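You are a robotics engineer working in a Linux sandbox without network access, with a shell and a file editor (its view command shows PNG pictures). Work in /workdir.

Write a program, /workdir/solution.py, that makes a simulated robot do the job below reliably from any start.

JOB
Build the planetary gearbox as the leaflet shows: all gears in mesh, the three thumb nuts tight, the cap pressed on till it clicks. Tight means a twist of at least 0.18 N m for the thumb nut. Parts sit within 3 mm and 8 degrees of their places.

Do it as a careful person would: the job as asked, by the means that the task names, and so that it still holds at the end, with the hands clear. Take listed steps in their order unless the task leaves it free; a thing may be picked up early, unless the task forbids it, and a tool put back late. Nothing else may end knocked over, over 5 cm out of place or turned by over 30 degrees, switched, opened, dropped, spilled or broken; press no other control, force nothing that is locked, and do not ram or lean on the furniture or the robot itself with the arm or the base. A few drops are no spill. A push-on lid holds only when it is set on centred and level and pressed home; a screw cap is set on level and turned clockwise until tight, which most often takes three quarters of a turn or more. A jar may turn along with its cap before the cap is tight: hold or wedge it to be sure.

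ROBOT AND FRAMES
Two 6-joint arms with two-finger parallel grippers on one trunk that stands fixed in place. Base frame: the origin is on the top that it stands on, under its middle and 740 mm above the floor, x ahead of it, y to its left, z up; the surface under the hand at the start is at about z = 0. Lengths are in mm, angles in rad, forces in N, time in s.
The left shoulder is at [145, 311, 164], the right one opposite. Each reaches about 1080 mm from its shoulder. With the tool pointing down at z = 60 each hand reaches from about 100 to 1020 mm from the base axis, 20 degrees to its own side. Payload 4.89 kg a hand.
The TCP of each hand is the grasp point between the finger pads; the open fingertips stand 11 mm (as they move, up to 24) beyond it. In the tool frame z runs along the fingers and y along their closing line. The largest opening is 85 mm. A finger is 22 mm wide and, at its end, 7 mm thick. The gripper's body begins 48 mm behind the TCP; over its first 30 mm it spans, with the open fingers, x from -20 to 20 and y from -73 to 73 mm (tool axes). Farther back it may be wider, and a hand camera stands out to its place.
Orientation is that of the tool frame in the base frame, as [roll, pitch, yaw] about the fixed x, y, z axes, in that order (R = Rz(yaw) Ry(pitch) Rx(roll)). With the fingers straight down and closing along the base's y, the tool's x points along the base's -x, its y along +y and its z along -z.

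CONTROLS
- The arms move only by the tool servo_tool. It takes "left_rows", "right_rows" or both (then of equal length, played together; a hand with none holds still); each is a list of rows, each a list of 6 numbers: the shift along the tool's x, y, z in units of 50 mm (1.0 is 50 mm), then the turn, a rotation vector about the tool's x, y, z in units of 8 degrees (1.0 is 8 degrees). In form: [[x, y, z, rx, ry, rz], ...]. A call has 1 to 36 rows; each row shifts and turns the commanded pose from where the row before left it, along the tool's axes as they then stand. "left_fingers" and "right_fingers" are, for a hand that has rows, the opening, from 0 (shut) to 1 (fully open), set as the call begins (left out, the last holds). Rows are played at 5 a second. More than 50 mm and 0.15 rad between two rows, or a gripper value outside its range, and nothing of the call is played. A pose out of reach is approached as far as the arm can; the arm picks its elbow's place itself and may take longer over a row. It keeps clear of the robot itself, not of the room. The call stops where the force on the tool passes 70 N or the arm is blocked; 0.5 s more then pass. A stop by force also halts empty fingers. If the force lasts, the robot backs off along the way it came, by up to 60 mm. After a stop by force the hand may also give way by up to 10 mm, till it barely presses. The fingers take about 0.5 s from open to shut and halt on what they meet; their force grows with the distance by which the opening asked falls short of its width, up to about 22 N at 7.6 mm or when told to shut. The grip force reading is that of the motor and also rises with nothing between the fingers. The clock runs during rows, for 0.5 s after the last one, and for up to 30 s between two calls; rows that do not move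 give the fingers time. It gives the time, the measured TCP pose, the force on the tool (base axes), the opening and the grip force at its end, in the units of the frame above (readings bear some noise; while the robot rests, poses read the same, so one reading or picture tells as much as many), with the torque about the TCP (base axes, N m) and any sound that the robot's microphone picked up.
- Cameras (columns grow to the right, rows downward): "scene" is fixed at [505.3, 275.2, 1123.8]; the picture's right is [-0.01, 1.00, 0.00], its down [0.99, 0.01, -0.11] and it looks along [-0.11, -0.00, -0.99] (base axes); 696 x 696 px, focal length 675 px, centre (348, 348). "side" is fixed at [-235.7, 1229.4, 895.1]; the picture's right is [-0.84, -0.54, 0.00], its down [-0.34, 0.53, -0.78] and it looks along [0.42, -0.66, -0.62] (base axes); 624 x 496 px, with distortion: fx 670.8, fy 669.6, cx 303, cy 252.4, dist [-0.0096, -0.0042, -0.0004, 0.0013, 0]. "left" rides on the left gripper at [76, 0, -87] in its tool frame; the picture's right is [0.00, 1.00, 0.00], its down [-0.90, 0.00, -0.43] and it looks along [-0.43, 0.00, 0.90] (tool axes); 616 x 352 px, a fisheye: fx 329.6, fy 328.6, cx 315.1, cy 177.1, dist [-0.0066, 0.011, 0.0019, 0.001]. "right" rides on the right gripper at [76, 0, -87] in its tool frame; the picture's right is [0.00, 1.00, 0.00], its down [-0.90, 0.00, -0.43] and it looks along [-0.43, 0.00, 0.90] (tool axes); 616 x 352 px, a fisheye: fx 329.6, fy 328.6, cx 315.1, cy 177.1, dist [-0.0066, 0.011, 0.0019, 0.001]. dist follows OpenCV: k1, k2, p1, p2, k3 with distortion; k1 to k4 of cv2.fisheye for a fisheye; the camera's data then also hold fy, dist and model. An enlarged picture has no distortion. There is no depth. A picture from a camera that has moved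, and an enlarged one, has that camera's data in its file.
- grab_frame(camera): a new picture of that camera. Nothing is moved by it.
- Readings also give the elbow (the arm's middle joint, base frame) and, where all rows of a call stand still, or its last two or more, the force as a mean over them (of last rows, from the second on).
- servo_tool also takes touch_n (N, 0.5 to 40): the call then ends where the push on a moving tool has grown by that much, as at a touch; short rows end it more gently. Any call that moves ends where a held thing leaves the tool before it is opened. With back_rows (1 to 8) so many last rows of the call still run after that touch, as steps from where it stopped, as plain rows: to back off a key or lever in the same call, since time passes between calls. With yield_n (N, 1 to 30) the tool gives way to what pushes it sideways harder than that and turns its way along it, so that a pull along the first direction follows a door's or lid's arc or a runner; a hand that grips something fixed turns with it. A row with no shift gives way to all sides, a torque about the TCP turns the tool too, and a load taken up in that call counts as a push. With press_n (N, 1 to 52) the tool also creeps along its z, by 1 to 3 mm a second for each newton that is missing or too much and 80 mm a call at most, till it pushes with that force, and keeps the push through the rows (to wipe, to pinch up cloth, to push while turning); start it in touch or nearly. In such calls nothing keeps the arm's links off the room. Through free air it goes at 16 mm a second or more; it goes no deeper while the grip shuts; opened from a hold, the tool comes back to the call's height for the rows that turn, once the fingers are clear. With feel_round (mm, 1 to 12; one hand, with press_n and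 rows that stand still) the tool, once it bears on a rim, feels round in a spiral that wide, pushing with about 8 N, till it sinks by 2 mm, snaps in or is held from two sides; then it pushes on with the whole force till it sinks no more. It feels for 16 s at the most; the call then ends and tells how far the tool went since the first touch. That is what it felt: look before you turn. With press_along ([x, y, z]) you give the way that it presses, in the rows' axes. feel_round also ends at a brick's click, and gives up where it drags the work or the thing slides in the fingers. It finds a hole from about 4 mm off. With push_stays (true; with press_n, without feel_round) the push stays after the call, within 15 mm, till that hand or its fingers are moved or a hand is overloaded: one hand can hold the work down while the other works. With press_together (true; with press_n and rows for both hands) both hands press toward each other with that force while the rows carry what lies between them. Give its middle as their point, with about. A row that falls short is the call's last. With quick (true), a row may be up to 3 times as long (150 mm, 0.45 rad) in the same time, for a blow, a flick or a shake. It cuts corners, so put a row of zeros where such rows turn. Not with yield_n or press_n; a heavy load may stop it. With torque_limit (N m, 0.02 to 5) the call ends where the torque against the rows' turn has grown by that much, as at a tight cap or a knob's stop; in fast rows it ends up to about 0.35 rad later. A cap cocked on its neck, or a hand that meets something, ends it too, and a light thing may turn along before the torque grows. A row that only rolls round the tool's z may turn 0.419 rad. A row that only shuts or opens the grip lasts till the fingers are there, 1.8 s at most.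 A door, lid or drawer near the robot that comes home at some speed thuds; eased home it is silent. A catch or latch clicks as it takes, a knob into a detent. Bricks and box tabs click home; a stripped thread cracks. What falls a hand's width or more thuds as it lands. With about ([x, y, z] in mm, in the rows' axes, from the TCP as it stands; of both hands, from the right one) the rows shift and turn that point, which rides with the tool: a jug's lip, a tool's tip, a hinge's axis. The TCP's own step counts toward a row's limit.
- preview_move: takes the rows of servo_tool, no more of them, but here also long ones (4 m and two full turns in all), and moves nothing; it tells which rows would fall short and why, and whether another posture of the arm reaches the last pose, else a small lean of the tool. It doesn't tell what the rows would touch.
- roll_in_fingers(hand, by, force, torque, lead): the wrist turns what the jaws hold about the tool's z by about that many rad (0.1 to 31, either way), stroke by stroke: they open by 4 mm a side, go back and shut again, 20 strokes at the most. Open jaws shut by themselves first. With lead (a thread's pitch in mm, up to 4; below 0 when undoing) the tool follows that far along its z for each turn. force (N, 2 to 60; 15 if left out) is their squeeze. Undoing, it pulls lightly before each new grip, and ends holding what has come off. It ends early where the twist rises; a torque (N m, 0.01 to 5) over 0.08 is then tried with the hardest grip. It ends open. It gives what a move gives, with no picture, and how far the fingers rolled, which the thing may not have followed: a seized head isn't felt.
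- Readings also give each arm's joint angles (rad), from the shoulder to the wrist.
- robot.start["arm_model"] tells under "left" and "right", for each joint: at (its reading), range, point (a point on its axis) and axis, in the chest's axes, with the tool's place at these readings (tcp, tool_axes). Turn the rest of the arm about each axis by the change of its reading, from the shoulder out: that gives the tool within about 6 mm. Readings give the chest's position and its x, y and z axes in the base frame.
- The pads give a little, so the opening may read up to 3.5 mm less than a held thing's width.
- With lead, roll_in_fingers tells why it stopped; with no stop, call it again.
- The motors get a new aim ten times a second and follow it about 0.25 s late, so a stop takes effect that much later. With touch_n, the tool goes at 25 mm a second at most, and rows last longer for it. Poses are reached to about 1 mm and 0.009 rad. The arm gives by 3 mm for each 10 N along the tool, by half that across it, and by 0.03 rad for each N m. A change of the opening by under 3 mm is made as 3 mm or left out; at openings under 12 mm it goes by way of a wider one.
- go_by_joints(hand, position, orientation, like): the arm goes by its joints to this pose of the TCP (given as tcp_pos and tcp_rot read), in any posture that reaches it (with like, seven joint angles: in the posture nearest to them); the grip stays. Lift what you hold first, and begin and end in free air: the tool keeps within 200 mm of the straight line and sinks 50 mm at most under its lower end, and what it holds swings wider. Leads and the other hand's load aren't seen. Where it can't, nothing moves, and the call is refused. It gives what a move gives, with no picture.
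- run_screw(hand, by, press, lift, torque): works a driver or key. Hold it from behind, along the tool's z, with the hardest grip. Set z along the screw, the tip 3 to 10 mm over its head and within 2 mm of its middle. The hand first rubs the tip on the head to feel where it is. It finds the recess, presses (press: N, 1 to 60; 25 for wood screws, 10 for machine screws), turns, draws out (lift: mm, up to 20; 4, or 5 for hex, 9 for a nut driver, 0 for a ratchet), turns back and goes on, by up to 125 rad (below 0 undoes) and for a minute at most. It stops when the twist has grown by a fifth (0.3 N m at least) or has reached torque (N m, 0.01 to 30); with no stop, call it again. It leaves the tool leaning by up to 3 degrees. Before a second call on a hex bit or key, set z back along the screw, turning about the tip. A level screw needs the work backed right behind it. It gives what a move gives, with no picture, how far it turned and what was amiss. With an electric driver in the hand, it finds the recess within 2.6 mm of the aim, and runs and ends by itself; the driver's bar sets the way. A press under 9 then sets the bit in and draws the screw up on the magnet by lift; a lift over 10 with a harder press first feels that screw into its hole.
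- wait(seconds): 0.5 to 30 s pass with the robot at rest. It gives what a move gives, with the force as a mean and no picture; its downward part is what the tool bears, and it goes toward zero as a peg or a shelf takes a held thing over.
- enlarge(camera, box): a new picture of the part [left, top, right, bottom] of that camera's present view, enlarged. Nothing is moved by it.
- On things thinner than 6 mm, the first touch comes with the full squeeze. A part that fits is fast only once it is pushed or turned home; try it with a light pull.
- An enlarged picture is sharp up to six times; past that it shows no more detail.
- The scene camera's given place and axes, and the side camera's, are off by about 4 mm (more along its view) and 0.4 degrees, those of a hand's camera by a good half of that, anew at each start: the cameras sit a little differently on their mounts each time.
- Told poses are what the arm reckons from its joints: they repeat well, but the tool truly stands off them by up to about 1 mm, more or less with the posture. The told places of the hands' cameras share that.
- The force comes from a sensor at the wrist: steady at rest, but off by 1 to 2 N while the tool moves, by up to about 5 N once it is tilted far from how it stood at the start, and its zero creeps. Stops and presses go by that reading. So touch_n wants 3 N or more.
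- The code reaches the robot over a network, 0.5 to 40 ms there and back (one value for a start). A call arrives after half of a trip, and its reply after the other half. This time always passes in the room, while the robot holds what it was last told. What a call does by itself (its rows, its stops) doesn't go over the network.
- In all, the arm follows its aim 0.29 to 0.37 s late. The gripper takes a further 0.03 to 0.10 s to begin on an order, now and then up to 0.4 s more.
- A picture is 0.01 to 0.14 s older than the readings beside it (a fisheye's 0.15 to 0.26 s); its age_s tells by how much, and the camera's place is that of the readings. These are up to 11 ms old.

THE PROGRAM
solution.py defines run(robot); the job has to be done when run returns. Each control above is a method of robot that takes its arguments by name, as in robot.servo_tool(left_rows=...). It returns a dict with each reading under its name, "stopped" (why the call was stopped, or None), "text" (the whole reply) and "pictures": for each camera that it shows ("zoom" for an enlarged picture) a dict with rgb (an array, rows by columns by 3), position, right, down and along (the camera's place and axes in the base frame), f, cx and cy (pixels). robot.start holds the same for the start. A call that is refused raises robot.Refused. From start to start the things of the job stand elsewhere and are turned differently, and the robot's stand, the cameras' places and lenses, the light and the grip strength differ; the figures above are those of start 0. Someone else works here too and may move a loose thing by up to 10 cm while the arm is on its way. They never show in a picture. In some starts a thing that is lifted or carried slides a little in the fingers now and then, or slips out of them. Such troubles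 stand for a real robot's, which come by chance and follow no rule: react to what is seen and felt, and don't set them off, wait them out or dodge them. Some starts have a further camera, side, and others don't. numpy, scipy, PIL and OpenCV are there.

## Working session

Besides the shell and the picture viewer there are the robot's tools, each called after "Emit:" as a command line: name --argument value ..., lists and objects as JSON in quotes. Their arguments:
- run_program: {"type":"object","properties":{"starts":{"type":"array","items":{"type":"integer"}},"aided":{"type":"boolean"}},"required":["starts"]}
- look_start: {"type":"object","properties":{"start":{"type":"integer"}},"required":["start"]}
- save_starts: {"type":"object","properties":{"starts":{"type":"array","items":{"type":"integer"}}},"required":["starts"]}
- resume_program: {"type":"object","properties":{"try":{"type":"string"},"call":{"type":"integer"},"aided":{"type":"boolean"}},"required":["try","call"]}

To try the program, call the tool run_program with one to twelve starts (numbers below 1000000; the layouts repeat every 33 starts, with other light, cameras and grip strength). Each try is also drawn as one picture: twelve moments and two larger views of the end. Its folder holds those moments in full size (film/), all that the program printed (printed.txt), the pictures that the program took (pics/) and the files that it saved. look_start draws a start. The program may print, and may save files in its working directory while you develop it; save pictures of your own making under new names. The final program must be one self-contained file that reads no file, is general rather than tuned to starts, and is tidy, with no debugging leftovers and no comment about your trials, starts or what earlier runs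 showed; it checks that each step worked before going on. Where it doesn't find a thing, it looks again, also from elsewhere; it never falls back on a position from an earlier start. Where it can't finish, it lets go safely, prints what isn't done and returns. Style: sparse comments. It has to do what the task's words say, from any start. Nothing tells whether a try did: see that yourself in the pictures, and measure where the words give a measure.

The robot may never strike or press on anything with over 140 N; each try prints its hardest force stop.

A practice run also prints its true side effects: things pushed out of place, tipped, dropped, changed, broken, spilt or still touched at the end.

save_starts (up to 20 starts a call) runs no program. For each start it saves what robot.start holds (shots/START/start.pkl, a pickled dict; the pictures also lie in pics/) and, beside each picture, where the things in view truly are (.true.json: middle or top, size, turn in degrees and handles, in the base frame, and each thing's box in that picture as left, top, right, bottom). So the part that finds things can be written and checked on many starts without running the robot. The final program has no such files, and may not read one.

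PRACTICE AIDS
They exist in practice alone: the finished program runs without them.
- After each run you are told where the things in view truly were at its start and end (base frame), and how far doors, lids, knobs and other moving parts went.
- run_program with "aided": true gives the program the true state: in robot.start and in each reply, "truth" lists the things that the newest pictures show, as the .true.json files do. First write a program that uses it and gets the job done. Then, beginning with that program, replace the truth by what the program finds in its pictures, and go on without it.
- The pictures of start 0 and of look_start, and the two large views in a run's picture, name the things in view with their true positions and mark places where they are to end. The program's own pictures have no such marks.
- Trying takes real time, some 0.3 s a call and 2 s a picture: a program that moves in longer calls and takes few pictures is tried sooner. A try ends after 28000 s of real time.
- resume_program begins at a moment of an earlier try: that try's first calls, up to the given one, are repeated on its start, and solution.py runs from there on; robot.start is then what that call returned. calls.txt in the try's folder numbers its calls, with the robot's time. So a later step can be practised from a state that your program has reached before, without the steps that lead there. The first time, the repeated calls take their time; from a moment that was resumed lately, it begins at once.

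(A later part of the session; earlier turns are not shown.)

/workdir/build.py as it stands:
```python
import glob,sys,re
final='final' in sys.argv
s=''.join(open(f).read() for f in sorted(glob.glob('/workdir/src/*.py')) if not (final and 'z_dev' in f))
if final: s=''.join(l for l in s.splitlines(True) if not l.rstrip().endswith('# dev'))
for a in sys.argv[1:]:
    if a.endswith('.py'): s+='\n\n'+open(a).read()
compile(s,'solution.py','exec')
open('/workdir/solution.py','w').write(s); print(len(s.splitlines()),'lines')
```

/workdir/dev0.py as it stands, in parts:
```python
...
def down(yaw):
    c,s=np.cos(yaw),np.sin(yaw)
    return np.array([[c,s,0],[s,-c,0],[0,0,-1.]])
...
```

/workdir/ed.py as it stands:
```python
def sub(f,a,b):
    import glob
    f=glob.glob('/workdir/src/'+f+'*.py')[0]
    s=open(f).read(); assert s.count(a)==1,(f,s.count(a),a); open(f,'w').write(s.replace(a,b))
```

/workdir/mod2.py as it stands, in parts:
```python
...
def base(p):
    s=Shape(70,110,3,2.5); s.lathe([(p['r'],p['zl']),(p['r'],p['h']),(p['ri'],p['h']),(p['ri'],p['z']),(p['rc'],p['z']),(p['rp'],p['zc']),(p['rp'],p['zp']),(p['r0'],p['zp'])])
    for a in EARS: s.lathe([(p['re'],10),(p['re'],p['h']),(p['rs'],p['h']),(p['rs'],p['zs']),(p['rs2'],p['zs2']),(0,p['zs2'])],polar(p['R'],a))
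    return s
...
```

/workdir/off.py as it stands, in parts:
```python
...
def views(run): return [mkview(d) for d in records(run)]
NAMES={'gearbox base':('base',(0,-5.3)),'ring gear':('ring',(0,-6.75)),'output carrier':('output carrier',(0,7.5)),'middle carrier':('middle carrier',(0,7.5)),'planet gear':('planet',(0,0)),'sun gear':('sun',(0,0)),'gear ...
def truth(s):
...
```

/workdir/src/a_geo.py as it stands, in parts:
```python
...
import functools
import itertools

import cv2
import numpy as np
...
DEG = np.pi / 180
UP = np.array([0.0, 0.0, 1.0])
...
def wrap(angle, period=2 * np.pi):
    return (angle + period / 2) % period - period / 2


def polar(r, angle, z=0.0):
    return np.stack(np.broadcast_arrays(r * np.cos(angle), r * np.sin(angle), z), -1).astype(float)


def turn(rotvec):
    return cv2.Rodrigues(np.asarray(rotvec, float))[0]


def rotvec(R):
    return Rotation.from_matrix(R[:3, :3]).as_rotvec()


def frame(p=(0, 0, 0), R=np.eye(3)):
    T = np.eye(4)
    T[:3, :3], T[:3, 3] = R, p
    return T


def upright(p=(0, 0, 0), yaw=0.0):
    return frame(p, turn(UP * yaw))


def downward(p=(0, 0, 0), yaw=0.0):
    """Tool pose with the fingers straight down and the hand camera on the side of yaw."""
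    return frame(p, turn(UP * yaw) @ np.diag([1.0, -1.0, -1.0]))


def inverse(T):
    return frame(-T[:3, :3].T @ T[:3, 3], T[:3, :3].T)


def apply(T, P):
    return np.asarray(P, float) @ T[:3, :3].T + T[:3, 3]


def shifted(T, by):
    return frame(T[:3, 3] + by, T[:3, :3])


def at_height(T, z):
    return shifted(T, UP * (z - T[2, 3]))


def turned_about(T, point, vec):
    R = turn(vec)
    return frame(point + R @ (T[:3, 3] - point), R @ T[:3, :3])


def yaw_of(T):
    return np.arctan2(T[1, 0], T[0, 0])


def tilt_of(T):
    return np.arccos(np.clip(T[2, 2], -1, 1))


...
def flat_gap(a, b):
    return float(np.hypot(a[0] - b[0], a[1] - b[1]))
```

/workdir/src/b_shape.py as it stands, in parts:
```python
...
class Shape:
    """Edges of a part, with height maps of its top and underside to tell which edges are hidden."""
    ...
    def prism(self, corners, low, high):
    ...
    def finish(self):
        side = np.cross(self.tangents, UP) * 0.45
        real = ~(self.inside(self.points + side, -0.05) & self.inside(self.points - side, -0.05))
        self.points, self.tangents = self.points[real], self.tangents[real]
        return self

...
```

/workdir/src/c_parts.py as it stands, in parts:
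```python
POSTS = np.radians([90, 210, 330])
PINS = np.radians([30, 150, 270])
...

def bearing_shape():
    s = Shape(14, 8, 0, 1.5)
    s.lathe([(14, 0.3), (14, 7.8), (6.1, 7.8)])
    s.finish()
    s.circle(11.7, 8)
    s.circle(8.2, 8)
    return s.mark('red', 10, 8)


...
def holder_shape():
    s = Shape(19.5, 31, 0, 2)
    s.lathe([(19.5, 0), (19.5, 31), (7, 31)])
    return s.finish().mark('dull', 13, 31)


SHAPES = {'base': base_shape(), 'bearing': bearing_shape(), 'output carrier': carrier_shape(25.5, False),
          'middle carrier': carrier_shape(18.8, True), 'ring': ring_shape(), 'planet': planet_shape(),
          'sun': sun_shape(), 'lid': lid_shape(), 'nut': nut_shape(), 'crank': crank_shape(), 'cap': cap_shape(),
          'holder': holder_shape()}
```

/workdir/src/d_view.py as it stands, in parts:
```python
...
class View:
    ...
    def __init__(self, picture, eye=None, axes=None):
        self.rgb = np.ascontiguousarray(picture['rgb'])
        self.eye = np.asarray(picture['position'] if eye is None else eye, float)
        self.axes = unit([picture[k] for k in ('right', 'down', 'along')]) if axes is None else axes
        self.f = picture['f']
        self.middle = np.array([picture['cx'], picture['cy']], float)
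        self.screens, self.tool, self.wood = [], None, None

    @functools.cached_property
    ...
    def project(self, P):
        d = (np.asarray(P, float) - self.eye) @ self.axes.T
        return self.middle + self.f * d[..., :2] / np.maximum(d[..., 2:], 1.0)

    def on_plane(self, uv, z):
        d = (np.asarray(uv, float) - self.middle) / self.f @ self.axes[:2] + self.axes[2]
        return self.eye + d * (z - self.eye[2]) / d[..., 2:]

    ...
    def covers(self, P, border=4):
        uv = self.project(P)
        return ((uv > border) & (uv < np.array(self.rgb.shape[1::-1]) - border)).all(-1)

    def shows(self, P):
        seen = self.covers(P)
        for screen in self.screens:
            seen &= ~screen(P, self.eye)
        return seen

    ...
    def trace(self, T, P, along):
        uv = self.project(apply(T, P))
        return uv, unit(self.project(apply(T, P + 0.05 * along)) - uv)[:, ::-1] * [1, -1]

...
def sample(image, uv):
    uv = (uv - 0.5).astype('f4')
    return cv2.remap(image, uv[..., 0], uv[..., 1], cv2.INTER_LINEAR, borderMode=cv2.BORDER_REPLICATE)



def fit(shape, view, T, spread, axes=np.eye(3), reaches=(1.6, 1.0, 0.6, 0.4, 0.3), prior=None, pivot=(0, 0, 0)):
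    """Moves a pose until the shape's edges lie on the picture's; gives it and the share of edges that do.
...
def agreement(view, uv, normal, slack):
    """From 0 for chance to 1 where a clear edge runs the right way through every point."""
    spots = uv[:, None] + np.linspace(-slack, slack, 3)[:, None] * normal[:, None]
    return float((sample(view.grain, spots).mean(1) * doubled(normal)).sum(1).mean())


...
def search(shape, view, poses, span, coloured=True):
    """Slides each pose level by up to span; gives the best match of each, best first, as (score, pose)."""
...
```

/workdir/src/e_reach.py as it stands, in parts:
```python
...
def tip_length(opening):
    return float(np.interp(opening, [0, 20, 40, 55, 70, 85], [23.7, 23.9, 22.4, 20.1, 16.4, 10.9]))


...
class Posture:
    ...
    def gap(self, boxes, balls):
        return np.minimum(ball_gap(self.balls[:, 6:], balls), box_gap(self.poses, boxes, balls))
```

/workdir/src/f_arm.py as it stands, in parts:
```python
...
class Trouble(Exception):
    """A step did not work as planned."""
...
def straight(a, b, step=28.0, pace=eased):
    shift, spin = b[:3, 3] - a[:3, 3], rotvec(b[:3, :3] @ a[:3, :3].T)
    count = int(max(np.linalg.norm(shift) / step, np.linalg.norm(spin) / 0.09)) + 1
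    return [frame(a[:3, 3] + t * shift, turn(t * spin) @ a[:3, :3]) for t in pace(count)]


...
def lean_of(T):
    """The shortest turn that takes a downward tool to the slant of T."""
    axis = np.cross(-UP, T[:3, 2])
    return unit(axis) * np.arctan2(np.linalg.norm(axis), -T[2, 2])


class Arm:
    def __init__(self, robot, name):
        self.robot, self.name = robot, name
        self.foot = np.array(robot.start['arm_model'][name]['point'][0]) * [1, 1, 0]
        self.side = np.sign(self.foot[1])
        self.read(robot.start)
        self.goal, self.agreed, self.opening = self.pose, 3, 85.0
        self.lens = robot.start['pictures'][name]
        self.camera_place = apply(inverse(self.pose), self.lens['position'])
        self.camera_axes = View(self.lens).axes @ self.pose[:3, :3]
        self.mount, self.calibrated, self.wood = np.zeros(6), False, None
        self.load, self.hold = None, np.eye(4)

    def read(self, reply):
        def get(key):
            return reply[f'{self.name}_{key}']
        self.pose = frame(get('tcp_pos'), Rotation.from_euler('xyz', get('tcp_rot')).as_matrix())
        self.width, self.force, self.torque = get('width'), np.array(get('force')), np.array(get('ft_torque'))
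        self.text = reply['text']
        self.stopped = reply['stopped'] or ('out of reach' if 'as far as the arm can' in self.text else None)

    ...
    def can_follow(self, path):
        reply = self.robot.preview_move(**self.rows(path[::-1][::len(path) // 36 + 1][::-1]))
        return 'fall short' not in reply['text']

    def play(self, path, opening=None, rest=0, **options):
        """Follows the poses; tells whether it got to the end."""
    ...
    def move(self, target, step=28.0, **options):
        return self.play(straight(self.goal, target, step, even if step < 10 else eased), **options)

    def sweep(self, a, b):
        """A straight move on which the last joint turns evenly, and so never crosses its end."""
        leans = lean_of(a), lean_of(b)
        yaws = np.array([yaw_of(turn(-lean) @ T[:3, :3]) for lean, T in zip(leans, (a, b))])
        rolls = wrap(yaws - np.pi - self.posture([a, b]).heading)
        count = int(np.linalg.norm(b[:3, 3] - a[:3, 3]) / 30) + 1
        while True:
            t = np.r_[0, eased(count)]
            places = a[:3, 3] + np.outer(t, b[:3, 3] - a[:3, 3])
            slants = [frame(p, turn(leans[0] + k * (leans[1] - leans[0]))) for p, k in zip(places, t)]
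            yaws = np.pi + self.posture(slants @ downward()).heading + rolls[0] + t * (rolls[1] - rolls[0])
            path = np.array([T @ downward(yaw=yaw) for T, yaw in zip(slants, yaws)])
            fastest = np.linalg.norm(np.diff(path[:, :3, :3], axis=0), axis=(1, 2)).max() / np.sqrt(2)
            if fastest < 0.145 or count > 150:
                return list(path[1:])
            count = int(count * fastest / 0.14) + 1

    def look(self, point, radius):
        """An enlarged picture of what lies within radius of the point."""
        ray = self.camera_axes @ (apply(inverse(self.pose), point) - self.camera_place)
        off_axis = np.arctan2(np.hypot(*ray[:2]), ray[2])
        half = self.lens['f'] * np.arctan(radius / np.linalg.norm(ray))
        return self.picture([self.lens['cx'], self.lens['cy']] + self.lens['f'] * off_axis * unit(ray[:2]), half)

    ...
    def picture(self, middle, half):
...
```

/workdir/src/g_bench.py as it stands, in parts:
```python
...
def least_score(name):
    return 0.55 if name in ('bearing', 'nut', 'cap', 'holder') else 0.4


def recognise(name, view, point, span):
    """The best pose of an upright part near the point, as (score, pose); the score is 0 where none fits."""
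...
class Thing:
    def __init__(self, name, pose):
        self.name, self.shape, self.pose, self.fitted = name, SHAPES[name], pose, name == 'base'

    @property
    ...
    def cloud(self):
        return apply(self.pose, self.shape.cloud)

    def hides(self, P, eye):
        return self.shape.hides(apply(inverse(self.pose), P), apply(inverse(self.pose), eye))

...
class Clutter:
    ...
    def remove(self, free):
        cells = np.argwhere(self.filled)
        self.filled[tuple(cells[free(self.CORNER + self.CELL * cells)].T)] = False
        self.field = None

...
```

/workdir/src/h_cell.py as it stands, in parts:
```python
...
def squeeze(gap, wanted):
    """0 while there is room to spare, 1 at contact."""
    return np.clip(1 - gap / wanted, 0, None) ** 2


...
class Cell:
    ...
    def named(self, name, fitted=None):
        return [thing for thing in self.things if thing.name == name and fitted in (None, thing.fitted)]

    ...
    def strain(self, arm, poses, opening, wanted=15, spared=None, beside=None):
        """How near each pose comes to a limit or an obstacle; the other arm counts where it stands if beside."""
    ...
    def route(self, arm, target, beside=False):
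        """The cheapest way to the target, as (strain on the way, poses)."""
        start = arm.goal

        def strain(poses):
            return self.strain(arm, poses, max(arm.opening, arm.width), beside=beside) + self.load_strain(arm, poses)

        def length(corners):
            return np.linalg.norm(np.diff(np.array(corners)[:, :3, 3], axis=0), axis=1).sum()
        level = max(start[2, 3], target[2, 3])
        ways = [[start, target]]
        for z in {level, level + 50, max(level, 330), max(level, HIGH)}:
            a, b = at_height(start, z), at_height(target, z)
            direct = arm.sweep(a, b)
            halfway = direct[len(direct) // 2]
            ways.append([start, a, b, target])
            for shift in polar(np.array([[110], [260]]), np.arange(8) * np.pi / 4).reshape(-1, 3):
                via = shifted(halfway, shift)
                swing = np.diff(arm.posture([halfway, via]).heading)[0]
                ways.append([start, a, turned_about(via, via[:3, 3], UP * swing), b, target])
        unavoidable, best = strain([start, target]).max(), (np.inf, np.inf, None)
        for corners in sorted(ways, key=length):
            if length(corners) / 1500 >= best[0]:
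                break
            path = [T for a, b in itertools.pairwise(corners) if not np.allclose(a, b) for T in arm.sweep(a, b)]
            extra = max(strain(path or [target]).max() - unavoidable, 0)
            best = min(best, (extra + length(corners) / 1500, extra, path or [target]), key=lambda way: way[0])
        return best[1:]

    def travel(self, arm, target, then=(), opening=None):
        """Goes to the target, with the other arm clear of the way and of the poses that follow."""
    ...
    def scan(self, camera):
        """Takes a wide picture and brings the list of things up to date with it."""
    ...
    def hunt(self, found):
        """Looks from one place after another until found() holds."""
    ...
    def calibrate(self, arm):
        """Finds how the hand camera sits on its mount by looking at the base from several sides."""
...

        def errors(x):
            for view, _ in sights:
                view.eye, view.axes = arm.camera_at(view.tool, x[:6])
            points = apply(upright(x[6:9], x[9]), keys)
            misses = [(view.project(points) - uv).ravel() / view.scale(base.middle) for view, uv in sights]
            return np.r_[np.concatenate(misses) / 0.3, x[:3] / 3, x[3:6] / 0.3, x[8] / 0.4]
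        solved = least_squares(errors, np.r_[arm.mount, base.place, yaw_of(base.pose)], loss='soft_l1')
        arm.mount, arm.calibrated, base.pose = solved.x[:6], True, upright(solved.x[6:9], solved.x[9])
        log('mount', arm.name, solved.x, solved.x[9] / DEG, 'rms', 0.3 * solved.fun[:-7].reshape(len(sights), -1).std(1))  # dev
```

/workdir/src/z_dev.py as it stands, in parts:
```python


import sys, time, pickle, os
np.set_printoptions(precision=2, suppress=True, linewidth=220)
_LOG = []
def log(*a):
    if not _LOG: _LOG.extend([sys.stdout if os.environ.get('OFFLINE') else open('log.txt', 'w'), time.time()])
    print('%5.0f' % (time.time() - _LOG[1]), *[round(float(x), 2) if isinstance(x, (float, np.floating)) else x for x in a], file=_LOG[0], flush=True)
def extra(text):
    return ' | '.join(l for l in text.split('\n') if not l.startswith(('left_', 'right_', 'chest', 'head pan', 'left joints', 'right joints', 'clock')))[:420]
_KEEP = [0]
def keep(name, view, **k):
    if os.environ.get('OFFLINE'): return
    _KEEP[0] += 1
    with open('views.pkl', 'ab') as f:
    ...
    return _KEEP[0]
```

```bash
cd /workdir && python3 - <<'E'
from ed import sub
sub('d_',"        self.screens, self.tool, self.wood = [], None, None\n","""        self.screens, self.others, self.tool, self.wood = [], [], None, None

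    def past(self, things, *meant):
        \"\"\"From now on, the things other than those meant may hide what is looked for.\"\"\"
        self.others = [thing for thing in things if thing not in meant and self.covers(thing.cloud, -20).any()]
        return self
""")
sub('d_',"""        for screen in self.screens:
            seen &= ~screen(P, self.eye)
""","""        for screen in self.screens + [thing.hides for thing in self.others]:
            seen[seen] = ~screen(P[seen], self.eye)
""")
sub('d_',"""cv2.BORDER_REPLICATE)



""","""cv2.BORDER_REPLICATE)


""")
sub('g_',"""        self.name, self.shape, self.pose, self.fitted = name, SHAPES[name], pose, name == 'base'
""","""        self.name, self.shape, self.pose = name, SHAPES[name], pose
        self.seat = np.eye(4) if name == 'base' else None

    @property
    def fitted(self):
        return self.seat is not None
""")
sub('h_',"""        arm.mount, arm.calibrated, base.pose = solved.x[:6], True, upright(solved.x[6:9], solved.x[9])
""","""        arm.mount, arm.calibrated = solved.x[:6], True
        base.pose = max((upright(solved.x[6:9], solved.x[9] + k * 120 * DEG) for k in range(3)), key=lambda T: sum(
            agreement(view, *view.trace(T, BOARD.points, BOARD.tangents), 1.5) for view, _ in sights))
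""")
sub('c_',"""def bearing_shape():""","""def board_shape():
    s = Shape(107, 12, 4, 4)
    s.prism(polar(106, np.radians([45, 135, 225, 315])), 0, 12)
    return s.finish()


def bearing_shape():""")
sub('c_',"""          'holder': holder_shape()}
""","""          'holder': holder_shape()}
BOARD = board_shape()
""")
sub('a_',"import itertools\n","import itertools\nfrom typing import NamedTuple\n")
E
cat > src/i_gearbox.py <<'E'


# ---------------------------------------------------------------- the gearbox as built so far

HOUSING = ('base', 'bearing', 'ring', 'lid')


class Gearbox:
    """The fitted parts. Its housing is matched to pictures as one shape."""
    radius, height, marks = 70, 109, []

    def __init__(self, cell):
        self.cell, self.parts = cell, cell.named('base')[:1]

    @property
    def pose(self):
        return self.parts[0].pose

    def move_to(self, pose):
        for part in self.parts:
            part.pose = pose @ part.seat

    def add(self, part):
        part.seat = inverse(self.pose) @ part.pose
        self.parts.append(part)

    def last(self, *names):
        return [part for part in self.parts if part.name in names][-1]

    def housing(self):
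        return [part for part in self.parts if part.name in HOUSING]

    def edges(self, eye):
        points, tangents = [], []
        for part in self.housing():
            P, along = part.shape.edges(apply(inverse(part.seat), eye))
            for other in self.housing():
                if other is not part:
                    seen = ~other.hides(apply(part.pose, P), apply(self.pose, eye))
                    P, along = P[seen], along[seen]
            points.append(apply(part.seat, P))
            tangents.append(along @ part.seat[:3, :3].T)
        return np.vstack(points), np.vstack(tangents)

    def locate(self, arm):
        """Measures where the gearbox stands, and gives the picture."""
        for radius, span, yaws in ((82, 0, []), (110, 25, range(-12, 13, 3)), (210, 120, range(-60, 60, 3))):
            view = arm.look(apply(self.pose, 70 * UP), radius).past(self.cell.things, *self.housing())
            T = search(self, view, [self.pose @ upright(yaw=a * DEG) for a in yaws], span)[0][1] if span else self.pose
            T, score = fit(self, view, T, (2, 2, 0.4, 0, 0, 1.5), pivot=70 * UP)
            log('gearbox', keep('gearbox', view, things=[(t.name, t.pose) for t in self.cell.things], pose=T), score, T[:3, 3], yaw_of(T) / DEG, 'moved', T[:3, 3] - self.pose[:3, 3])  # dev
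            if score > 0.35:
                self.move_to(T)
                return view
        raise Trouble('the gearbox is not where it was')

    def follow_turn(self, view, ratios, step):
        """Finds how far parts have turned; ratios gives each one's turn round the main axis and its own."""
        def seat(part, angle):
            return upright(yaw=ratios[part][0] * angle) @ part.seat @ upright(yaw=ratios[part][1] * angle)
        for angles in (step * np.arange(-120, 121), step * np.arange(-8, 8.1, 0.5)):
            edges = {part: view.past(self.cell.things, part).edges(part.shape, part.pose) for part in ratios}
            edges = {part: seen for part, seen in edges.items() if len(seen[0])}
            scores = np.array([sum(len(P) * agreement(view, *view.trace(self.pose @ seat(part, a), P, along), 1)
                                   for part, (P, along) in edges.items()) for a in angles], float)
            peak = (abs(angles - angles[scores.argmax()]) < 6 * step) * (scores - 0.8 * scores.max()).clip(1e-9)
            angle = np.average(angles, weights=peak) if edges else 0.0
            log('  turn', [p.name for p in ratios][0], angle / DEG, scores.max() / (1e-9 + sum(len(e[0]) for e in edges.values())), sum(len(e[0]) for e in edges.values()))  # dev
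            for part in ratios:
                part.seat = seat(part, angle)
            self.move_to(self.pose)

    def measure(self, arm, host):
        """Looks at the gearbox and gives the true pose of the part that takes the next one."""
        view = self.locate(arm)
        if host.name in HOUSING:
            return host.pose
        riders = self.parts[self.parts.index(host):]
        if host.name == 'sun':
            self.follow_turn(view, {part: (1, 0) for part in riders if part.name in ('sun', 'crank')}, 0.25 * DEG)
        else:
            self.follow_turn(view, {host: (1, 0), **{p: (1, -3) for p in riders if p.name == 'planet'}}, 0.5 * DEG)
        T, score = fit(host.shape, view.past(self.cell.things, host), host.pose, (0.4, 0.4, 0.1, 0, 0, 0.3),
                       reaches=(0.8, 0.5, 0.3))
        log('  host', host.name, score, T[:3, 3] - host.place, wrap(yaw_of(T) - yaw_of(host.pose)) / DEG, 'c', yaw_of(host.seat) / DEG)  # dev
        return T

    def seats(self, step, host_pose=None):
        """The poses in which the part fits, and for each how far it is from the one that the leaflet shows."""
        host = self.last(step.host)
        turned = yaw_of(host.seat)
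        yaw, period = {'planet': (15 * DEG - 2 * turned, 30), 'middle carrier': (4 * turned, 30),
                       'sun': (4 * turned, 30), 'crank': (turned, 60), 'output carrier': (0, 120),
                       'ring': (0, 120), 'lid': (0, 120)}.get(step.name, (0, 15))
        yaws, fold = yaw + np.radians(np.arange(0, 360, period)), SHAPES[step.name].fold
        unlike = abs(wrap(yaws, 2 * np.pi / fold)).clip(0, 0.5) if 0 < fold <= 6 else 0 * yaws
        place = apply(host.pose if host_pose is None else host_pose, step.at)
        return np.array([upright(place, yaw_of(self.pose) + a) for a in yaws]), unlike - unlike.min()
E
cat > src/j_hands.py <<'E'


# ---------------------------------------------------------------- handling the parts

class Grip(NamedTuple):
    """Fingertips at a height of the part, on a width, for each (x, y, side of the hand camera) in spots."""
    height: float
    width: float
    spots: np.ndarray

    def tools(self, lean=0.0):
        """The tool's poses in the part's frame."""
        slant = frame(R=turn([0, lean, 0])) @ frame((-11 * np.sin(-lean), 0, 0))
        raised = 11 * abs(np.sin(lean)) * (1 - abs(np.sin(lean)))
        return np.array([downward((x, y, self.height + raised), yaw) @ slant @ frame(-UP * tip_length(self.width))
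                         for x, y, yaw in self.spots])


def all_round(step=15, first=0.0, x=0.0):
    return np.array([(x, 0, yaw) for yaw in np.radians(np.arange(first, 360, step))])


ON_WALL = np.array([(*polar(48.5, angle)[:2], angle + side * np.pi / 2) for side in (-1, 1)
                    for angle in np.add.outer(POSTS, np.radians([30, 40, 60, 80, 90])).ravel()])

# The first grip is the one for fitting; any may serve to move the part on the bench.
GRIPS = {'bearing': [Grip(2.8, 28, all_round()), Grip(1.2, 28, all_round())],
         'output carrier': [Grip(33, 12, all_round())],
         'middle carrier': [Grip(26.3, 12, all_round())],
         'ring': [Grip(8.8, 12.95, ON_WALL)],
         'planet': [Grip(11.3, 16, all_round()), Grip(1.5, 34.4, all_round(30))],
         'sun': [Grip(22, 11.6, all_round(30))],
         'lid': [Grip(6.8, 38, all_round())],
         'nut': [Grip(8, 24.4, all_round(45, 22.5))],
         'crank': [Grip(3, 22, all_round(180)), Grip(12, 14, all_round(x=36))],
         'cap': [Grip(2.5, 18, all_round())]}
FREE_HEIGHT = 75
RAISE = np.outer([0, 0, 1, 0], [0, 0, 0, 1])


class Hands(Cell):
    """Picks parts up and puts them down."""

    def __init__(self, robot):
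        super().__init__(robot)
        self.refused = []

    def effort(self, arm, poses, opening, thing):
        """What it takes to come down to each tool pose; about 1 where it gets too tight."""
        unlike, which = np.unique(np.round(poses, 3).reshape(-1, 4, 4) + 0.0, axis=0, return_inverse=True)
        total = np.maximum(self.strain(arm, unlike, opening, 5, thing),
                           self.strain(arm, unlike + 90 * RAISE, opening, 5, thing))
        total += (np.hypot(*(unlike[:, :2, 3] - arm.foot[:2]).T) / 1400) ** 2
        for pose in [pose for name, pose in self.refused if name == arm.name]:
            total += 2 * squeeze(np.linalg.norm((unlike - pose) * [60, 60, 60, 1], axis=(1, 2)), 120)
        return total[which].reshape(np.shape(poses)[:-2])

    def refuse(self, arm, pose):
        self.refused.append((arm.name, pose))
        raise Trouble(f'the {arm.name} arm cannot work there')

    def approach(self, arm, pose, by, opening=None):
        """Goes to that far above the pose, and makes sure that the arm can come down to it."""
        above = shifted(pose, UP * by)
        try:
            self.travel(arm, above, [pose], opening)
        except Trouble:
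            if arm.load and arm.width < 2:
                raise
            self.refuse(arm, pose)
        if not arm.can_follow(straight(above, shifted(pose, -3 * UP), 15, even)):
            self.refuse(arm, pose)

    def locate(self, arm, thing, span):
        """Measures the pose of a loose thing; forgets the thing if it is not there."""
        view = arm.look(thing.middle, thing.size + span).past(self.things, thing)
        shape, spin = thing.shape, 4 * bool(thing.shape.fold)
        T = search(shape, view, [thing.pose], span)[0][1]
        T, score = fit(shape, view, T, (3, 3, 4, 2, 2, spin))
        if score < 0.6:
            _, again = recognise(thing.name, view, thing.middle, span + 10)
            T, score = max((T, score), fit(shape, view, again, (3, 3, 4, 2, 2, spin)), key=lambda match: match[1])
        middle = view.on_plane(view.project(apply(T, UP * shape.height / 2)), shape.height / 2)
        flat, flat_score = fit(shape, view, upright(middle * [1, 1, 0], yaw_of(T)), (2, 2, 0.4, 0, 0, spin))
        log('locate', keep('locate', view, kind=thing.name, pose=flat), thing.name, score, flat_score, 'moved', flat[:3, 3] - thing.place, 'free z', T[2, 3], 'tilt', tilt_of(T) / DEG, flat[:3, 3], yaw_of(flat) / DEG)  # dev
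        if max(score, flat_score) < least_score(thing.name):
            self.things.remove(thing)
            raise Trouble(f'the {thing.name} is not where it was seen')
        lies_flat = flat_score > score - 0.04 or (abs(T[2, 3]) < 2.5 and tilt_of(T) < 2 * DEG)
        thing.pose = flat if lies_flat else T

    def pick(self, arm, thing, grip, tool):
        """Takes the thing with the tool at this pose in its frame, and lifts it clear."""
        top = thing.cloud[:, 2].max()
        tips = apply(thing.pose @ tool, UP * tip_length(grip.width))[2]
        self.approach(arm, thing.pose @ tool, max(FREE_HEIGHT, top + 30) - tips, grip.width + 13)
        self.scan(arm)
        if thing not in self.things:
            raise Trouble(f'the {thing.name} has been moved')
        for span, by in ((22, top + 10 - tips), (9, 0)):
            before = thing.pose @ tool
            self.locate(arm, thing, span)
            turns = [upright(yaw=a) for a in np.linspace(0, 2 * np.pi, thing.shape.fold or 72, endpoint=False)]
            thing.pose = min(thing.pose @ turns, key=lambda T: np.linalg.norm((T @ tool - before)[:3, :3]))
            if np.linalg.norm((thing.pose @ tool - before) * [40, 40, 40, 1]) > 15:
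                raise Trouble(f'the {thing.name} has been moved')
            target = shifted(thing.pose @ tool, UP * by)
            over = at_height(target, arm.goal[2, 3] - 2)
            if not arm.play(straight(arm.goal, over, 5, even) + straight(over, target, 4, even), rest=2, touch_n=6):
                raise Trouble(f'the fingers met something at the {thing.name}')
        arm.play([arm.goal], 0, rest=3)
        if not -3.8 < arm.width - grip.width < 1.5:
            arm.play([arm.goal], max(grip.width, arm.width) + 13, rest=2)
            raise Trouble(f'the fingers missed the {thing.name}')
        hold = inverse(arm.pose) @ thing.pose
        hold[1, 3] = inverse(tool)[1, 3]
        arm.load, arm.hold, arm.gripped = thing, hold, grip.width
        clear = shifted(arm.goal, UP * 14)
        if not arm.play(straight(arm.goal, clear, 5, even) + straight(clear, shifted(arm.goal, UP * FREE_HEIGHT), 16),
                        rest=2):
            raise Trouble(f'the {thing.name} could not be lifted: {arm.stopped}')
        self.check_hold(arm)

    def check_hold(self, arm):
        """Measures how the load sits in the fingers."""
        thing = arm.load
        view = arm.look(thing.middle, thing.size + 7)
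        shape, prior, axes = thing.shape, view.tool @ arm.hold, view.tool[:3, :3]
        pivot, spin = apply(inverse(arm.hold), UP * 20), bool(shape.fold)
        T, score = fit(shape, view, prior, (0.8, 0.4, 0.3, 0.3, 0.7, 3 * spin), axes, pivot=pivot)
        guesses = [turned_about(shifted(prior, axes[:, 2] * z), apply(prior, pivot), axes[:, 1] * lean * DEG)
                   for z in (0, 4) for lean in (-12, -6, 0, 6, 12)]
        slid, better = fit(shape, view, search(shape, view, guesses, 6, coloured=False)[0][1],
                           (5, 0.5, 5, 1, 8, 6 * spin), axes, prior=prior, pivot=pivot)
        log('hold', keep('hold', view, kind=thing.name, pose=T, prior=prior, width=arm.width), thing.name, score, better, *[np.r_[(apply(X, pivot) - apply(prior, pivot)) @ axes, rotvec(X @ inverse(prior)) @ axes / DEG] for X in (T, slid)])  # dev
        if max(score, better) < 0.3:
            raise Trouble(f'the {thing.name} does not sit in the fingers as it did')
        thing.pose = slid if better > score + 0.05 else T
        arm.hold = inverse(view.tool) @ thing.pose

    def let_go(self, arm, rise):
        thing = arm.load
        thing.pose, arm.load = arm.pose @ arm.hold, None
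        arm.play([arm.goal], arm.gripped + 6.5, rest=3)
        clear = shifted(arm.goal, UP * min(rise, 24))
        arm.play(straight(arm.goal, clear, 6, even) + straight(clear, shifted(arm.goal, UP * rise)), rest=2)

    def free_spots(self, thing, arms):
        """Places on the bench with room for the thing, which these arms reach with ease."""
        spots = np.mgrid[150:600:25, -550:551:25, 0:1].reshape(3, -1).T.astype(float)
        cost = 2 * squeeze(self.clutter.gap(spots + 20 * UP) - thing.size, 90)
        for other in self.things:
            if other is not thing:
                size = BOARD.radius if other.fitted else other.size
                cost += 2 * squeeze(np.hypot(*(spots - other.middle).T[:2]) - size - thing.size, 40)
        for arm in arms:
            reach = np.linalg.norm(spots - arm.foot, axis=1)
            cost += squeeze(reach - 240, 120) + squeeze(880 - reach, 150)
        cost += np.linalg.norm(spots - thing.place, axis=1) / 4000
        best = np.argsort(cost)[:24:2]
        return spots[best], cost[best]

    def put_down(self, arm, arms):
        """Sets the load upright on a free spot of the bench."""
        thing = arm.load
        spots, cost = self.free_spots(thing, arms)
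        poses = np.array([[upright(spot, yaw) for yaw in np.arange(12) * 30 * DEG] for spot in spots])
        tools = poses @ inverse(arm.hold)
        cost = cost[:, None] + self.effort(arm, tools, arm.gripped + 7, thing)
        target = tools[np.unravel_index(cost.argmin(), cost.shape)]
        log('put down', thing.name, cost.min(), target[:3, 3])  # dev
        self.approach(arm, target, FREE_HEIGHT)
        arm.move(shifted(target, UP * 12), 5, touch_n=6)
        arm.move(shifted(target, -UP * 0.8), 1.5, touch_n=4)
        self.let_go(arm, FREE_HEIGHT)
E
cat > src/k_job.py <<'E'


# ---------------------------------------------------------------- the job

class Step(NamedTuple):
    """A part goes to a place in its host's frame, and first meets something that far above it."""
    name: str
    host: str
    at: np.ndarray
    entry: float


STEPS = [Step('bearing', 'base', 38.4 * UP, 5),
         Step('output carrier', 'base', 21.2 * UP, 25.2),
         Step('ring', 'base', 45.8 * UP, 62.6),
         *[Step('planet', 'output carrier', pin, 17.4) for pin in polar(29.8, PINS, 30.5)],
         Step('middle carrier', 'output carrier', 30.5 * UP, 15.1),
         Step('ring', 'base', 69.6 * UP, 38.8),
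         *[Step('planet', 'middle carrier', pin, 17.4) for pin in polar(29.8, PINS, 23.8)],
         Step('sun', 'middle carrier', 23.8 * UP, 15.1),
         Step('lid', 'base', 93.6 * UP, 38),
         Step('bearing', 'lid', 10 * UP, 28),
         *[Step('nut', 'base', post, 9.6) for post in polar(60, POSTS, 98.8)],
         Step('crank', 'sun', 36.2 * UP, 20),
         Step('cap', 'sun', 48.2 * UP, 8)]
TOO_TIGHT = 1.3


class Job(Hands):
    def __init__(self, robot):
        super().__init__(robot)
        self.gearbox = None

    def prepare(self):
        self.hunt(lambda: self.named('base'))
        if not self.named('base'):
            raise Trouble('the base was not found')
        for arm in self.arms:
            if not arm.calibrated:
                self.calibrate(arm)
        self.gearbox = Gearbox(self)

    def fetch(self, step):
        """Takes a part for the step so that it can be fitted, and gives the arm that holds it."""
        self.hunt(lambda: self.named(step.name, False))
        if not self.named(step.name, False):
            raise Trouble(f'no {step.name} was found')
        grip, (seats, unlike) = GRIPS[step.name][0], self.gearbox.seats(step)
        tools, choices = grip.tools(), []
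        fitting = {arm: (self.effort(arm, seats[:, None] @ tools + 4 * RAISE, grip.width + 6.5, None)
                         + unlike[:, None]).min(0) for arm in self.arms}
        unavoidable = min(cost.min() for cost in fitting.values())
        for arm, thing in itertools.product(self.arms, self.named(step.name, False)):
            cost = self.effort(arm, thing.pose @ tools, grip.width + 13, thing) + fitting[arm] - unavoidable
            choices.append((cost.min(), arm, thing, tools[cost.argmin()]))
        cost, arm, thing, tool = min(choices, key=lambda choice: choice[0])
        log('fetch', step.name, arm.name, thing.place, 'cost', cost, 'unavoidable', unavoidable, [round(c[0], 2) for c in choices])  # dev
        if cost > TOO_TIGHT:
            self.bring_out(thing, min(self.arms, key=lambda arm: fitting[arm].min()))
            raise Trouble(f'the {step.name} had to be moved first')
        self.pick(arm, thing, grip, tool)
        return arm

    def bring_out(self, thing, fitter):
        """Moves a part from where it cannot be taken for fitting."""
        choices = []
        for arm, grip, lean in itertools.product(self.arms, GRIPS[thing.name], np.radians(np.arange(-48, 49, 16))):
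            tools = grip.tools(lean)
            cost = self.effort(arm, thing.pose @ tools, grip.width + 13, thing) + 0.6 * lean ** 2
            choices.append((cost.min(), arm, grip, tools[cost.argmin()]))
        cost, arm, grip, tool = min(choices, key=lambda choice: choice[0])
        log('bring out', thing.name, arm.name, cost, lean_of(tool) / DEG)  # dev
        self.pick(arm, thing, grip, tool)
        self.put_down(arm, {arm, fitter})

    def aim(self, arm, step):
        """Brings the load over its seat, and gives the tool's pose with the load seated."""
        seats, unlike = self.gearbox.seats(step)
        tools = seats @ inverse(arm.hold)
        best = (self.effort(arm, tools + 4 * RAISE, arm.gripped + 6.5, arm.load) + unlike).argmin()
        top = max(part.cloud[:, 2].max() for part in self.gearbox.parts)
        self.approach(arm, tools[best], max(step.entry + 40, top + 16 - seats[best][2, 3]))
        self.check_hold(arm)
        seats, _ = self.gearbox.seats(step, self.gearbox.measure(arm, self.gearbox.last(step.host)))
        target = min(seats @ inverse(arm.hold), key=lambda T: np.linalg.norm((T - tools[best])[:3, :3]))
        if flat_gap(target[:3, 3], arm.goal[:3, 3]) > 15:
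            raise Trouble(f'the place of the {step.name} has moved')
        return target

    def lower(self, arm, target, entry, force=9):
        """Feels the load down to the target, and rocks it where it catches; tells whether it got there."""
        axis = apply(target @ arm.hold, 0 * UP)
        twist = min(6 * DEG, 1.4 / arm.load.shape.radius) * bool(arm.load.shape.fold)
        arm.play(straight(arm.goal, at_height(target, arm.goal[2, 3] - 3), 5, even)
                 + straight(at_height(target, arm.goal[2, 3] - 3), shifted(target, UP * (entry + 5)), 12, even))
        for reach in (0, 0.8, 1.2, 1.8):
            if arm.width < arm.gripped - 5:
                break
            if reach:
                here = at_height(target, arm.goal[2, 3])
                arm.press([shifted(turned_about(here, axis, UP * twist * np.sin(1.5 * a)), polar(reach, a))
                           for a in np.arange(1, 17) * np.pi / 4] + [here], 4)
            arm.move(shifted(target, -0.8 * UP), 2, touch_n=force)
            log('  lower', reach, 'left', arm.pose[:3, 3] - target[:3, 3])  # dev
            if arm.pose[2, 3] - target[2, 3] < 1:
                return True
        return False

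    def inspect(self, arm, thing, seat):
        """Gives how high the part sits over its seat, or None if it is not seen near there."""
        view = self.gearbox.locate(arm) if thing.size > 30 else arm.look(thing.middle, thing.size + 14)
        view.past(self.things, thing)
        guesses = [shifted(seat, UP * z) for z in (0, 2.5, 5)]
        spread = (0.4, 0.4, 2, 1, 1, 5 * bool(thing.shape.fold))
        T, score = max((fit(thing.shape, view, T, spread) for T in guesses), key=lambda match: match[1])
        log('inspect', keep('inspect', view, kind=thing.name, pose=T), thing.name, score, T[:3, 3] - seat[:3, 3], rotvec(T @ inverse(seat)) / DEG)  # dev
        return T[2, 3] - seat[2, 3] if score > 0.3 else None

    def push(self, arm, point, opening, force):
        """Pushes down at the point with the fingertips; gives the height at which they came to rest."""
        target = downward(point + UP * tip_length(opening), yaw_of(arm.goal))
        arm.move(shifted(target, UP * 25), opening=opening, rest=3)
        arm.move(shifted(target, UP * 8), 5, touch_n=6)
        arm.move(shifted(target, -UP * 4), 1.5, touch_n=5)
        arm.press([arm.goal] * 10, force)
        log('  pushed', arm.pose[:3, 3] - target[:3, 3])  # dev
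        arm.move(shifted(target, UP * 45), rest=2)

    def tighten(self, arm):
        for _ in range(5):
            arm.read(self.robot.roll_in_fingers(hand=arm.name, by=31, lead=1.0, torque=0.26))
            log('  roll', arm.pose[:3, 3], yaw_of(arm.pose) / DEG, arm.force, arm.torque, arm.width, arm.stopped, extra(arm.text))  # dev
            arm.goal, arm.agreed = arm.pose, 1
            if arm.stopped:
                break

    def fit_part(self, step):
        arm = next((arm for arm in self.arms if arm.load), None) or self.fetch(step)
        thing, target = arm.load, self.aim(arm, step)
        seat = target @ arm.hold
        short = {'bearing': 2.3, 'nut': step.entry - 1.5, 'cap': 2}.get(step.name, 0)
        if not self.lower(arm, shifted(target, UP * short), step.entry - short):
            raise Trouble(f'the {step.name} did not go in')
        if step.name == 'nut':
            self.tighten(arm)
        self.let_go(arm, 50)
        thing.pose = seat
        self.inspect(arm, thing, seat)
        if step.name in ('bearing', 'cap'):
            self.push(arm, apply(seat, UP * thing.shape.height), 15 * (step.host == 'lid'), 30)
            self.inspect(arm, thing, seat)
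        self.gearbox.add(thing)

    def recover(self):
        for arm in self.arms:
            if arm.goal[2, 3] < 190:
                arm.move(at_height(arm.goal, 200), 9, rest=2)
            if arm.load and arm.width < 2:
                self.things.remove(arm.load)
                arm.load = None
                arm.move(at_height(arm.goal, 330), opening=85, rest=3)
                self.scan(arm)

    def attempt(self, task, *arguments):
        for tries_left in range(6, -1, -1):
            try:
                return task(*arguments)
            except (Trouble, self.robot.Refused) as trouble:
                log('TROUBLE', trouble)  # dev
                self.recover()
                if not tries_left:
                    raise Trouble(trouble)


def run(robot):
    robot = Counted(robot)  # dev
    job, done = Job(robot), 0
    try:
        done = restore(job)  # dev
        if not done:  # dev
            job.attempt(job.survey)
            job.attempt(job.prepare)
        for step in STEPS[done:]:
            checkpoint(job, done)  # dev
            job.attempt(job.fit_part, step)
            done += 1
    except (Trouble, robot.Refused) as trouble:
        print(f'Stopped because {trouble}. Not fitted:', ', '.join(step.name for step in STEPS[done:]))
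    job.recover()
E
cat >> src/z_dev.py <<'E'
RESUME = None
class Counted:
    def __init__(self, robot):
        self.robot, self.n, self.Refused, self.start, self.now = robot, 0, robot.Refused, robot.start, robot.start
        if RESUME:
            import base64, zlib
            self.saved = pickle.loads(zlib.decompress(base64.b85decode(RESUME))); self.start = self.saved['start']; self.n = self.saved['n']
    def __getattr__(self, k):
        def call(**a):
            self.n += 1
            return getattr(self.robot, k)(**a)
        return call
def checkpoint(job, done):
    log('=== STEP', done, STEPS[done].name, 'call', job.robot.n)
    if os.environ.get('OFFLINE'): return
    start = dict(job.robot.start); start['pictures'] = {k: dict(p, rgb=0 * p['rgb'] + 100) for k, p in start['pictures'].items()}
    d = dict(done=done, n=job.robot.n, start=start, things=[(t.name, t.pose, t.seat) for t in job.things], parts=[job.things.index(p) for p in job.gearbox.parts], filled=job.clutter.filled, refused=job.refused,
             arms=[{k: v for k, v in vars(a).items() if k not in ('robot', 'lens', 'load')} for a in job.arms], wood=[c.wood for c in job.cameras])
    import zlib
    with open('states.pkl', 'ab') as f: pickle.dump((done, d['n'], zlib.compress(pickle.dumps(d))), f)
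def restore(job):
    if not RESUME: return 0
    d = job.robot.saved
    for name, pose, seat in d['things']:
        job.things.append(Thing(name, pose)); job.things[-1].seat = seat
    job.gearbox = Gearbox(job); job.gearbox.parts = [job.things[i] for i in d['parts']]
    job.clutter.filled, job.refused = d['filled'], d['refused']
    for a, v in zip(job.arms, d['arms']): vars(a).update(v); a.read(job.robot.now)
    for c, w in zip(job.cameras, d['wood']): c.wood = w
    return d['done']
E
python3 - <<'E'
from ed import sub
sub('f_',"        self.load, self.hold = None, np.eye(4)\n","        self.load, self.hold, self.gripped = None, np.eye(4), 0.0\n")
sub('f_',"""    def sweep(self""","""    def press(self, path, force):
        \"\"\"Follows the poses while the tool creeps along its axis so as to push with this force.\"\"\"
        done = self.play(path, press_n=force)
        ahead = self.pose[:3, 2]
        self.goal, self.agreed = shifted(self.goal, ahead * ((self.pose - self.goal)[:3, 3] @ ahead + 0.3 * force)), 1
        return done

    def sweep(self""")
s=open('build.py').read()
s=s.replace("compile(s","""for a in sys.argv[1:]:
    if '@' in a:
        import pickle,base64
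        r,k=a.split('@'); f=open(f'/workdir/runs/{r}/states.pkl','rb')
        while True:
            done,n,blob=pickle.load(f)
            if done==int(k): break
        s+='\\nRESUME = %r\\n'%base64.b85encode(blob); print('resume at call',n)
compile(s""")
open('build.py','w').write(s)
E
cat > t.py <<'E'
from off import *
for lean in (-45,45):
    T=GRIPS['cap'][0].tools(lean*DEG)[0]
    print(apply(T,[(-11,0,tip_length(18)),(11,0,tip_length(18))]))
E
python3 t.py
```

```text
[[-13.28   0.    18.06]
 [  2.28   0.     2.5 ]]
[[-2.28  0.    2.5 ]
 [13.28  0.   18.06]]
```

```bash
cd /workdir && python3 build.py && python3 -m pyflakes solution.py
```

```text
1627 lines
python3.13: No module named pyflakes
```

Emit:
run_program --starts '[1,2]'

```text
start 1: the program ran to its end; ended at 1457 s after 550 calls; force stops 0; side effects: none; picture: runs/012_start1/film.png
truly, at the start (base frame, mm): gearbox base middle [325.0, 91.0, 54.0], turned -89.0 degrees; ring gear middle [255.0, 263.0, 12.0], turned -93.0 degrees; ring gear middle [258.0, 452.0, 12.0], turned -27.0 degrees; output carrier middle [119.0, 181.0, 24.0], turned -164.0 degrees; middle carrier middle [173.0, -52.0, 20.0], turned -150.0 degrees; planet gear middle [369.0, -137.0, 9.0], turned 149.0 degrees; planet gear middle [444.0, 83.0, 9.0], turned 175.0 degrees; planet gear middle [470.0, -140.0, 9.0], turned -58.0 degrees; planet gear middle [440.0, -260.0, 9.0], turned 110.0 degrees; planet gear middle [280.0, -264.0, 9.0], turned -44.0 degrees; planet gear middle [306.0, -99.0, 9.0], turned -163.0 degrees; sun gear middle [159.0, -150.0, 28.0], turned -136.0 degrees; gearbox lid middle [429.0, 353.0, 8.0], turned -7.0 degrees; ball bearing middle [560.0, 377.0, 4.0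], turned -59.0 degrees; ball bearing middle [519.0, 172.0, 4.0], turned -17.0 degrees; gearbox crank middle [592.0, -141.0, 16.0], turned -73.0 degrees
truly, at the end (base frame, mm): gearbox base middle [327.0, 86.0, 54.0], turned -93.0 degrees; ring gear middle [318.0, 81.0, 59.0], turned 147.0 degrees; ring gear middle [329.0, 86.0, 83.0], turned -93.0 degrees; output carrier middle [326.0, 79.0, 45.0], turned 27.0 degrees; middle carrier middle [326.0, 79.0, 72.0], turned 28.0 degrees; planet gear middle [336.0, 60.0, 85.0], turned 39.0 degrees; planet gear middle [338.0, 111.0, 61.0], turned 102.0 degrees; planet gear middle [338.0, 111.0, 85.0], turned 129.0 degrees; planet gear middle [292.0, 87.0, 85.0], turned 69.0 degrees; planet gear middle [336.0, 59.0, 61.0], turned 41.0 degrees; planet gear middle [293.0, 87.0, 61.0], turned 130.0 degrees; sun gear middle [322.0, 86.0, 104.0], turned 152.0 degrees; gearbox lid middle [319.0, 92.0, 102.0], turned 27.0 degrees; ball bearing middle [322.0, 86.0, 109.0], turned -33.0 degrees; ball bearing middle [322.0, 86.0, 43.0], turned 42.0 degrees; gearbox crank middle [323.0, 69.0, 128.0], turned -88.0 degrees
Stopped because the cap is not where it was seen. Not fitted: cap

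start 2: the program ran to its end; ended at 304 s after 195 calls; force stops 0; side effects: none; picture: runs/012_start2/film.png
truly, at the start (base frame, mm): gearbox base middle [329.0, 64.0, 54.0], turned -83.0 degrees; ring gear middle [249.0, 267.0, 12.0], turned -85.0 degrees; ring gear middle [228.0, 445.0, 12.0], turned 124.0 degrees; output carrier middle [96.0, 46.0, 24.0], turned -82.0 degrees; middle carrier middle [238.0, -226.0, 20.0], turned 166.0 degrees; planet gear middle [203.0, -138.0, 9.0], turned 104.0 degrees; planet gear middle [185.0, 56.0, 9.0], turned -78.0 degrees; planet gear middle [456.0, 93.0, 9.0], turned -70.0 degrees; planet gear middle [476.0, 188.0, 9.0], turned -149.0 degrees; planet gear middle [257.0, -339.0, 9.0], turned 131.0 degrees; planet gear middle [432.0, -211.0, 9.0], turned -140.0 degrees; sun gear middle [338.0, -298.0, 28.0], turned 157.0 degrees; gearbox lid middle [417.0, 312.0, 8.0], turned -24.0 degrees; ball bearing middle [561.0, 462.0, 4.0], turned -110.0 degrees; ball bearing middle [453.0, 485.0, 4.0], turned 109.0 degrees; gearbox crank middle [275.0, -105.0, 16.0], turned 108.0 degrees
truly, at the end (base frame, mm): gearbox base middle [329.0, 64.0, 54.0], turned -83.0 degrees; ring gear middle [249.0, 267.0, 12.0], turned -85.0 degrees; ring gear middle [228.0, 445.0, 12.0], turned 124.0 degrees; output carrier middle [96.0, 46.0, 24.0], turned -82.0 degrees; middle carrier middle [238.0, -226.0, 20.0], turned 166.0 degrees; planet gear middle [203.0, -138.0, 9.0], turned 104.0 degrees; planet gear middle [185.0, 56.0, 9.0], turned -78.0 degrees; planet gear middle [456.0, 93.0, 9.0], turned -70.0 degrees; planet gear middle [476.0, 188.0, 9.0], turned -149.0 degrees; planet gear middle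 [257.0, -339.0, 9.0], turned 131.0 degrees; planet gear middle [432.0, -211.0, 9.0], turned -140.0 degrees; sun gear middle [338.0, -298.0, 28.0], turned 157.0 degrees; gearbox lid middle [417.0, 312.0, 8.0], turned -24.0 degrees; ball bearing middle [561.0, 462.0, 4.0], turned -110.0 degrees; ball bearing middle [425.0, 450.0, 4.0], turned 78.0 degrees; gearbox crank middle [275.0, -105.0, 16.0], turned 108.0 degrees
Stopped because the bearing had to be moved first. Not fitted: bearing, output carrier, ring, planet, planet, planet, middle carrier, ring, planet, planet, planet, sun, lid, bearing, nut, nut, nut, crank, cap
```

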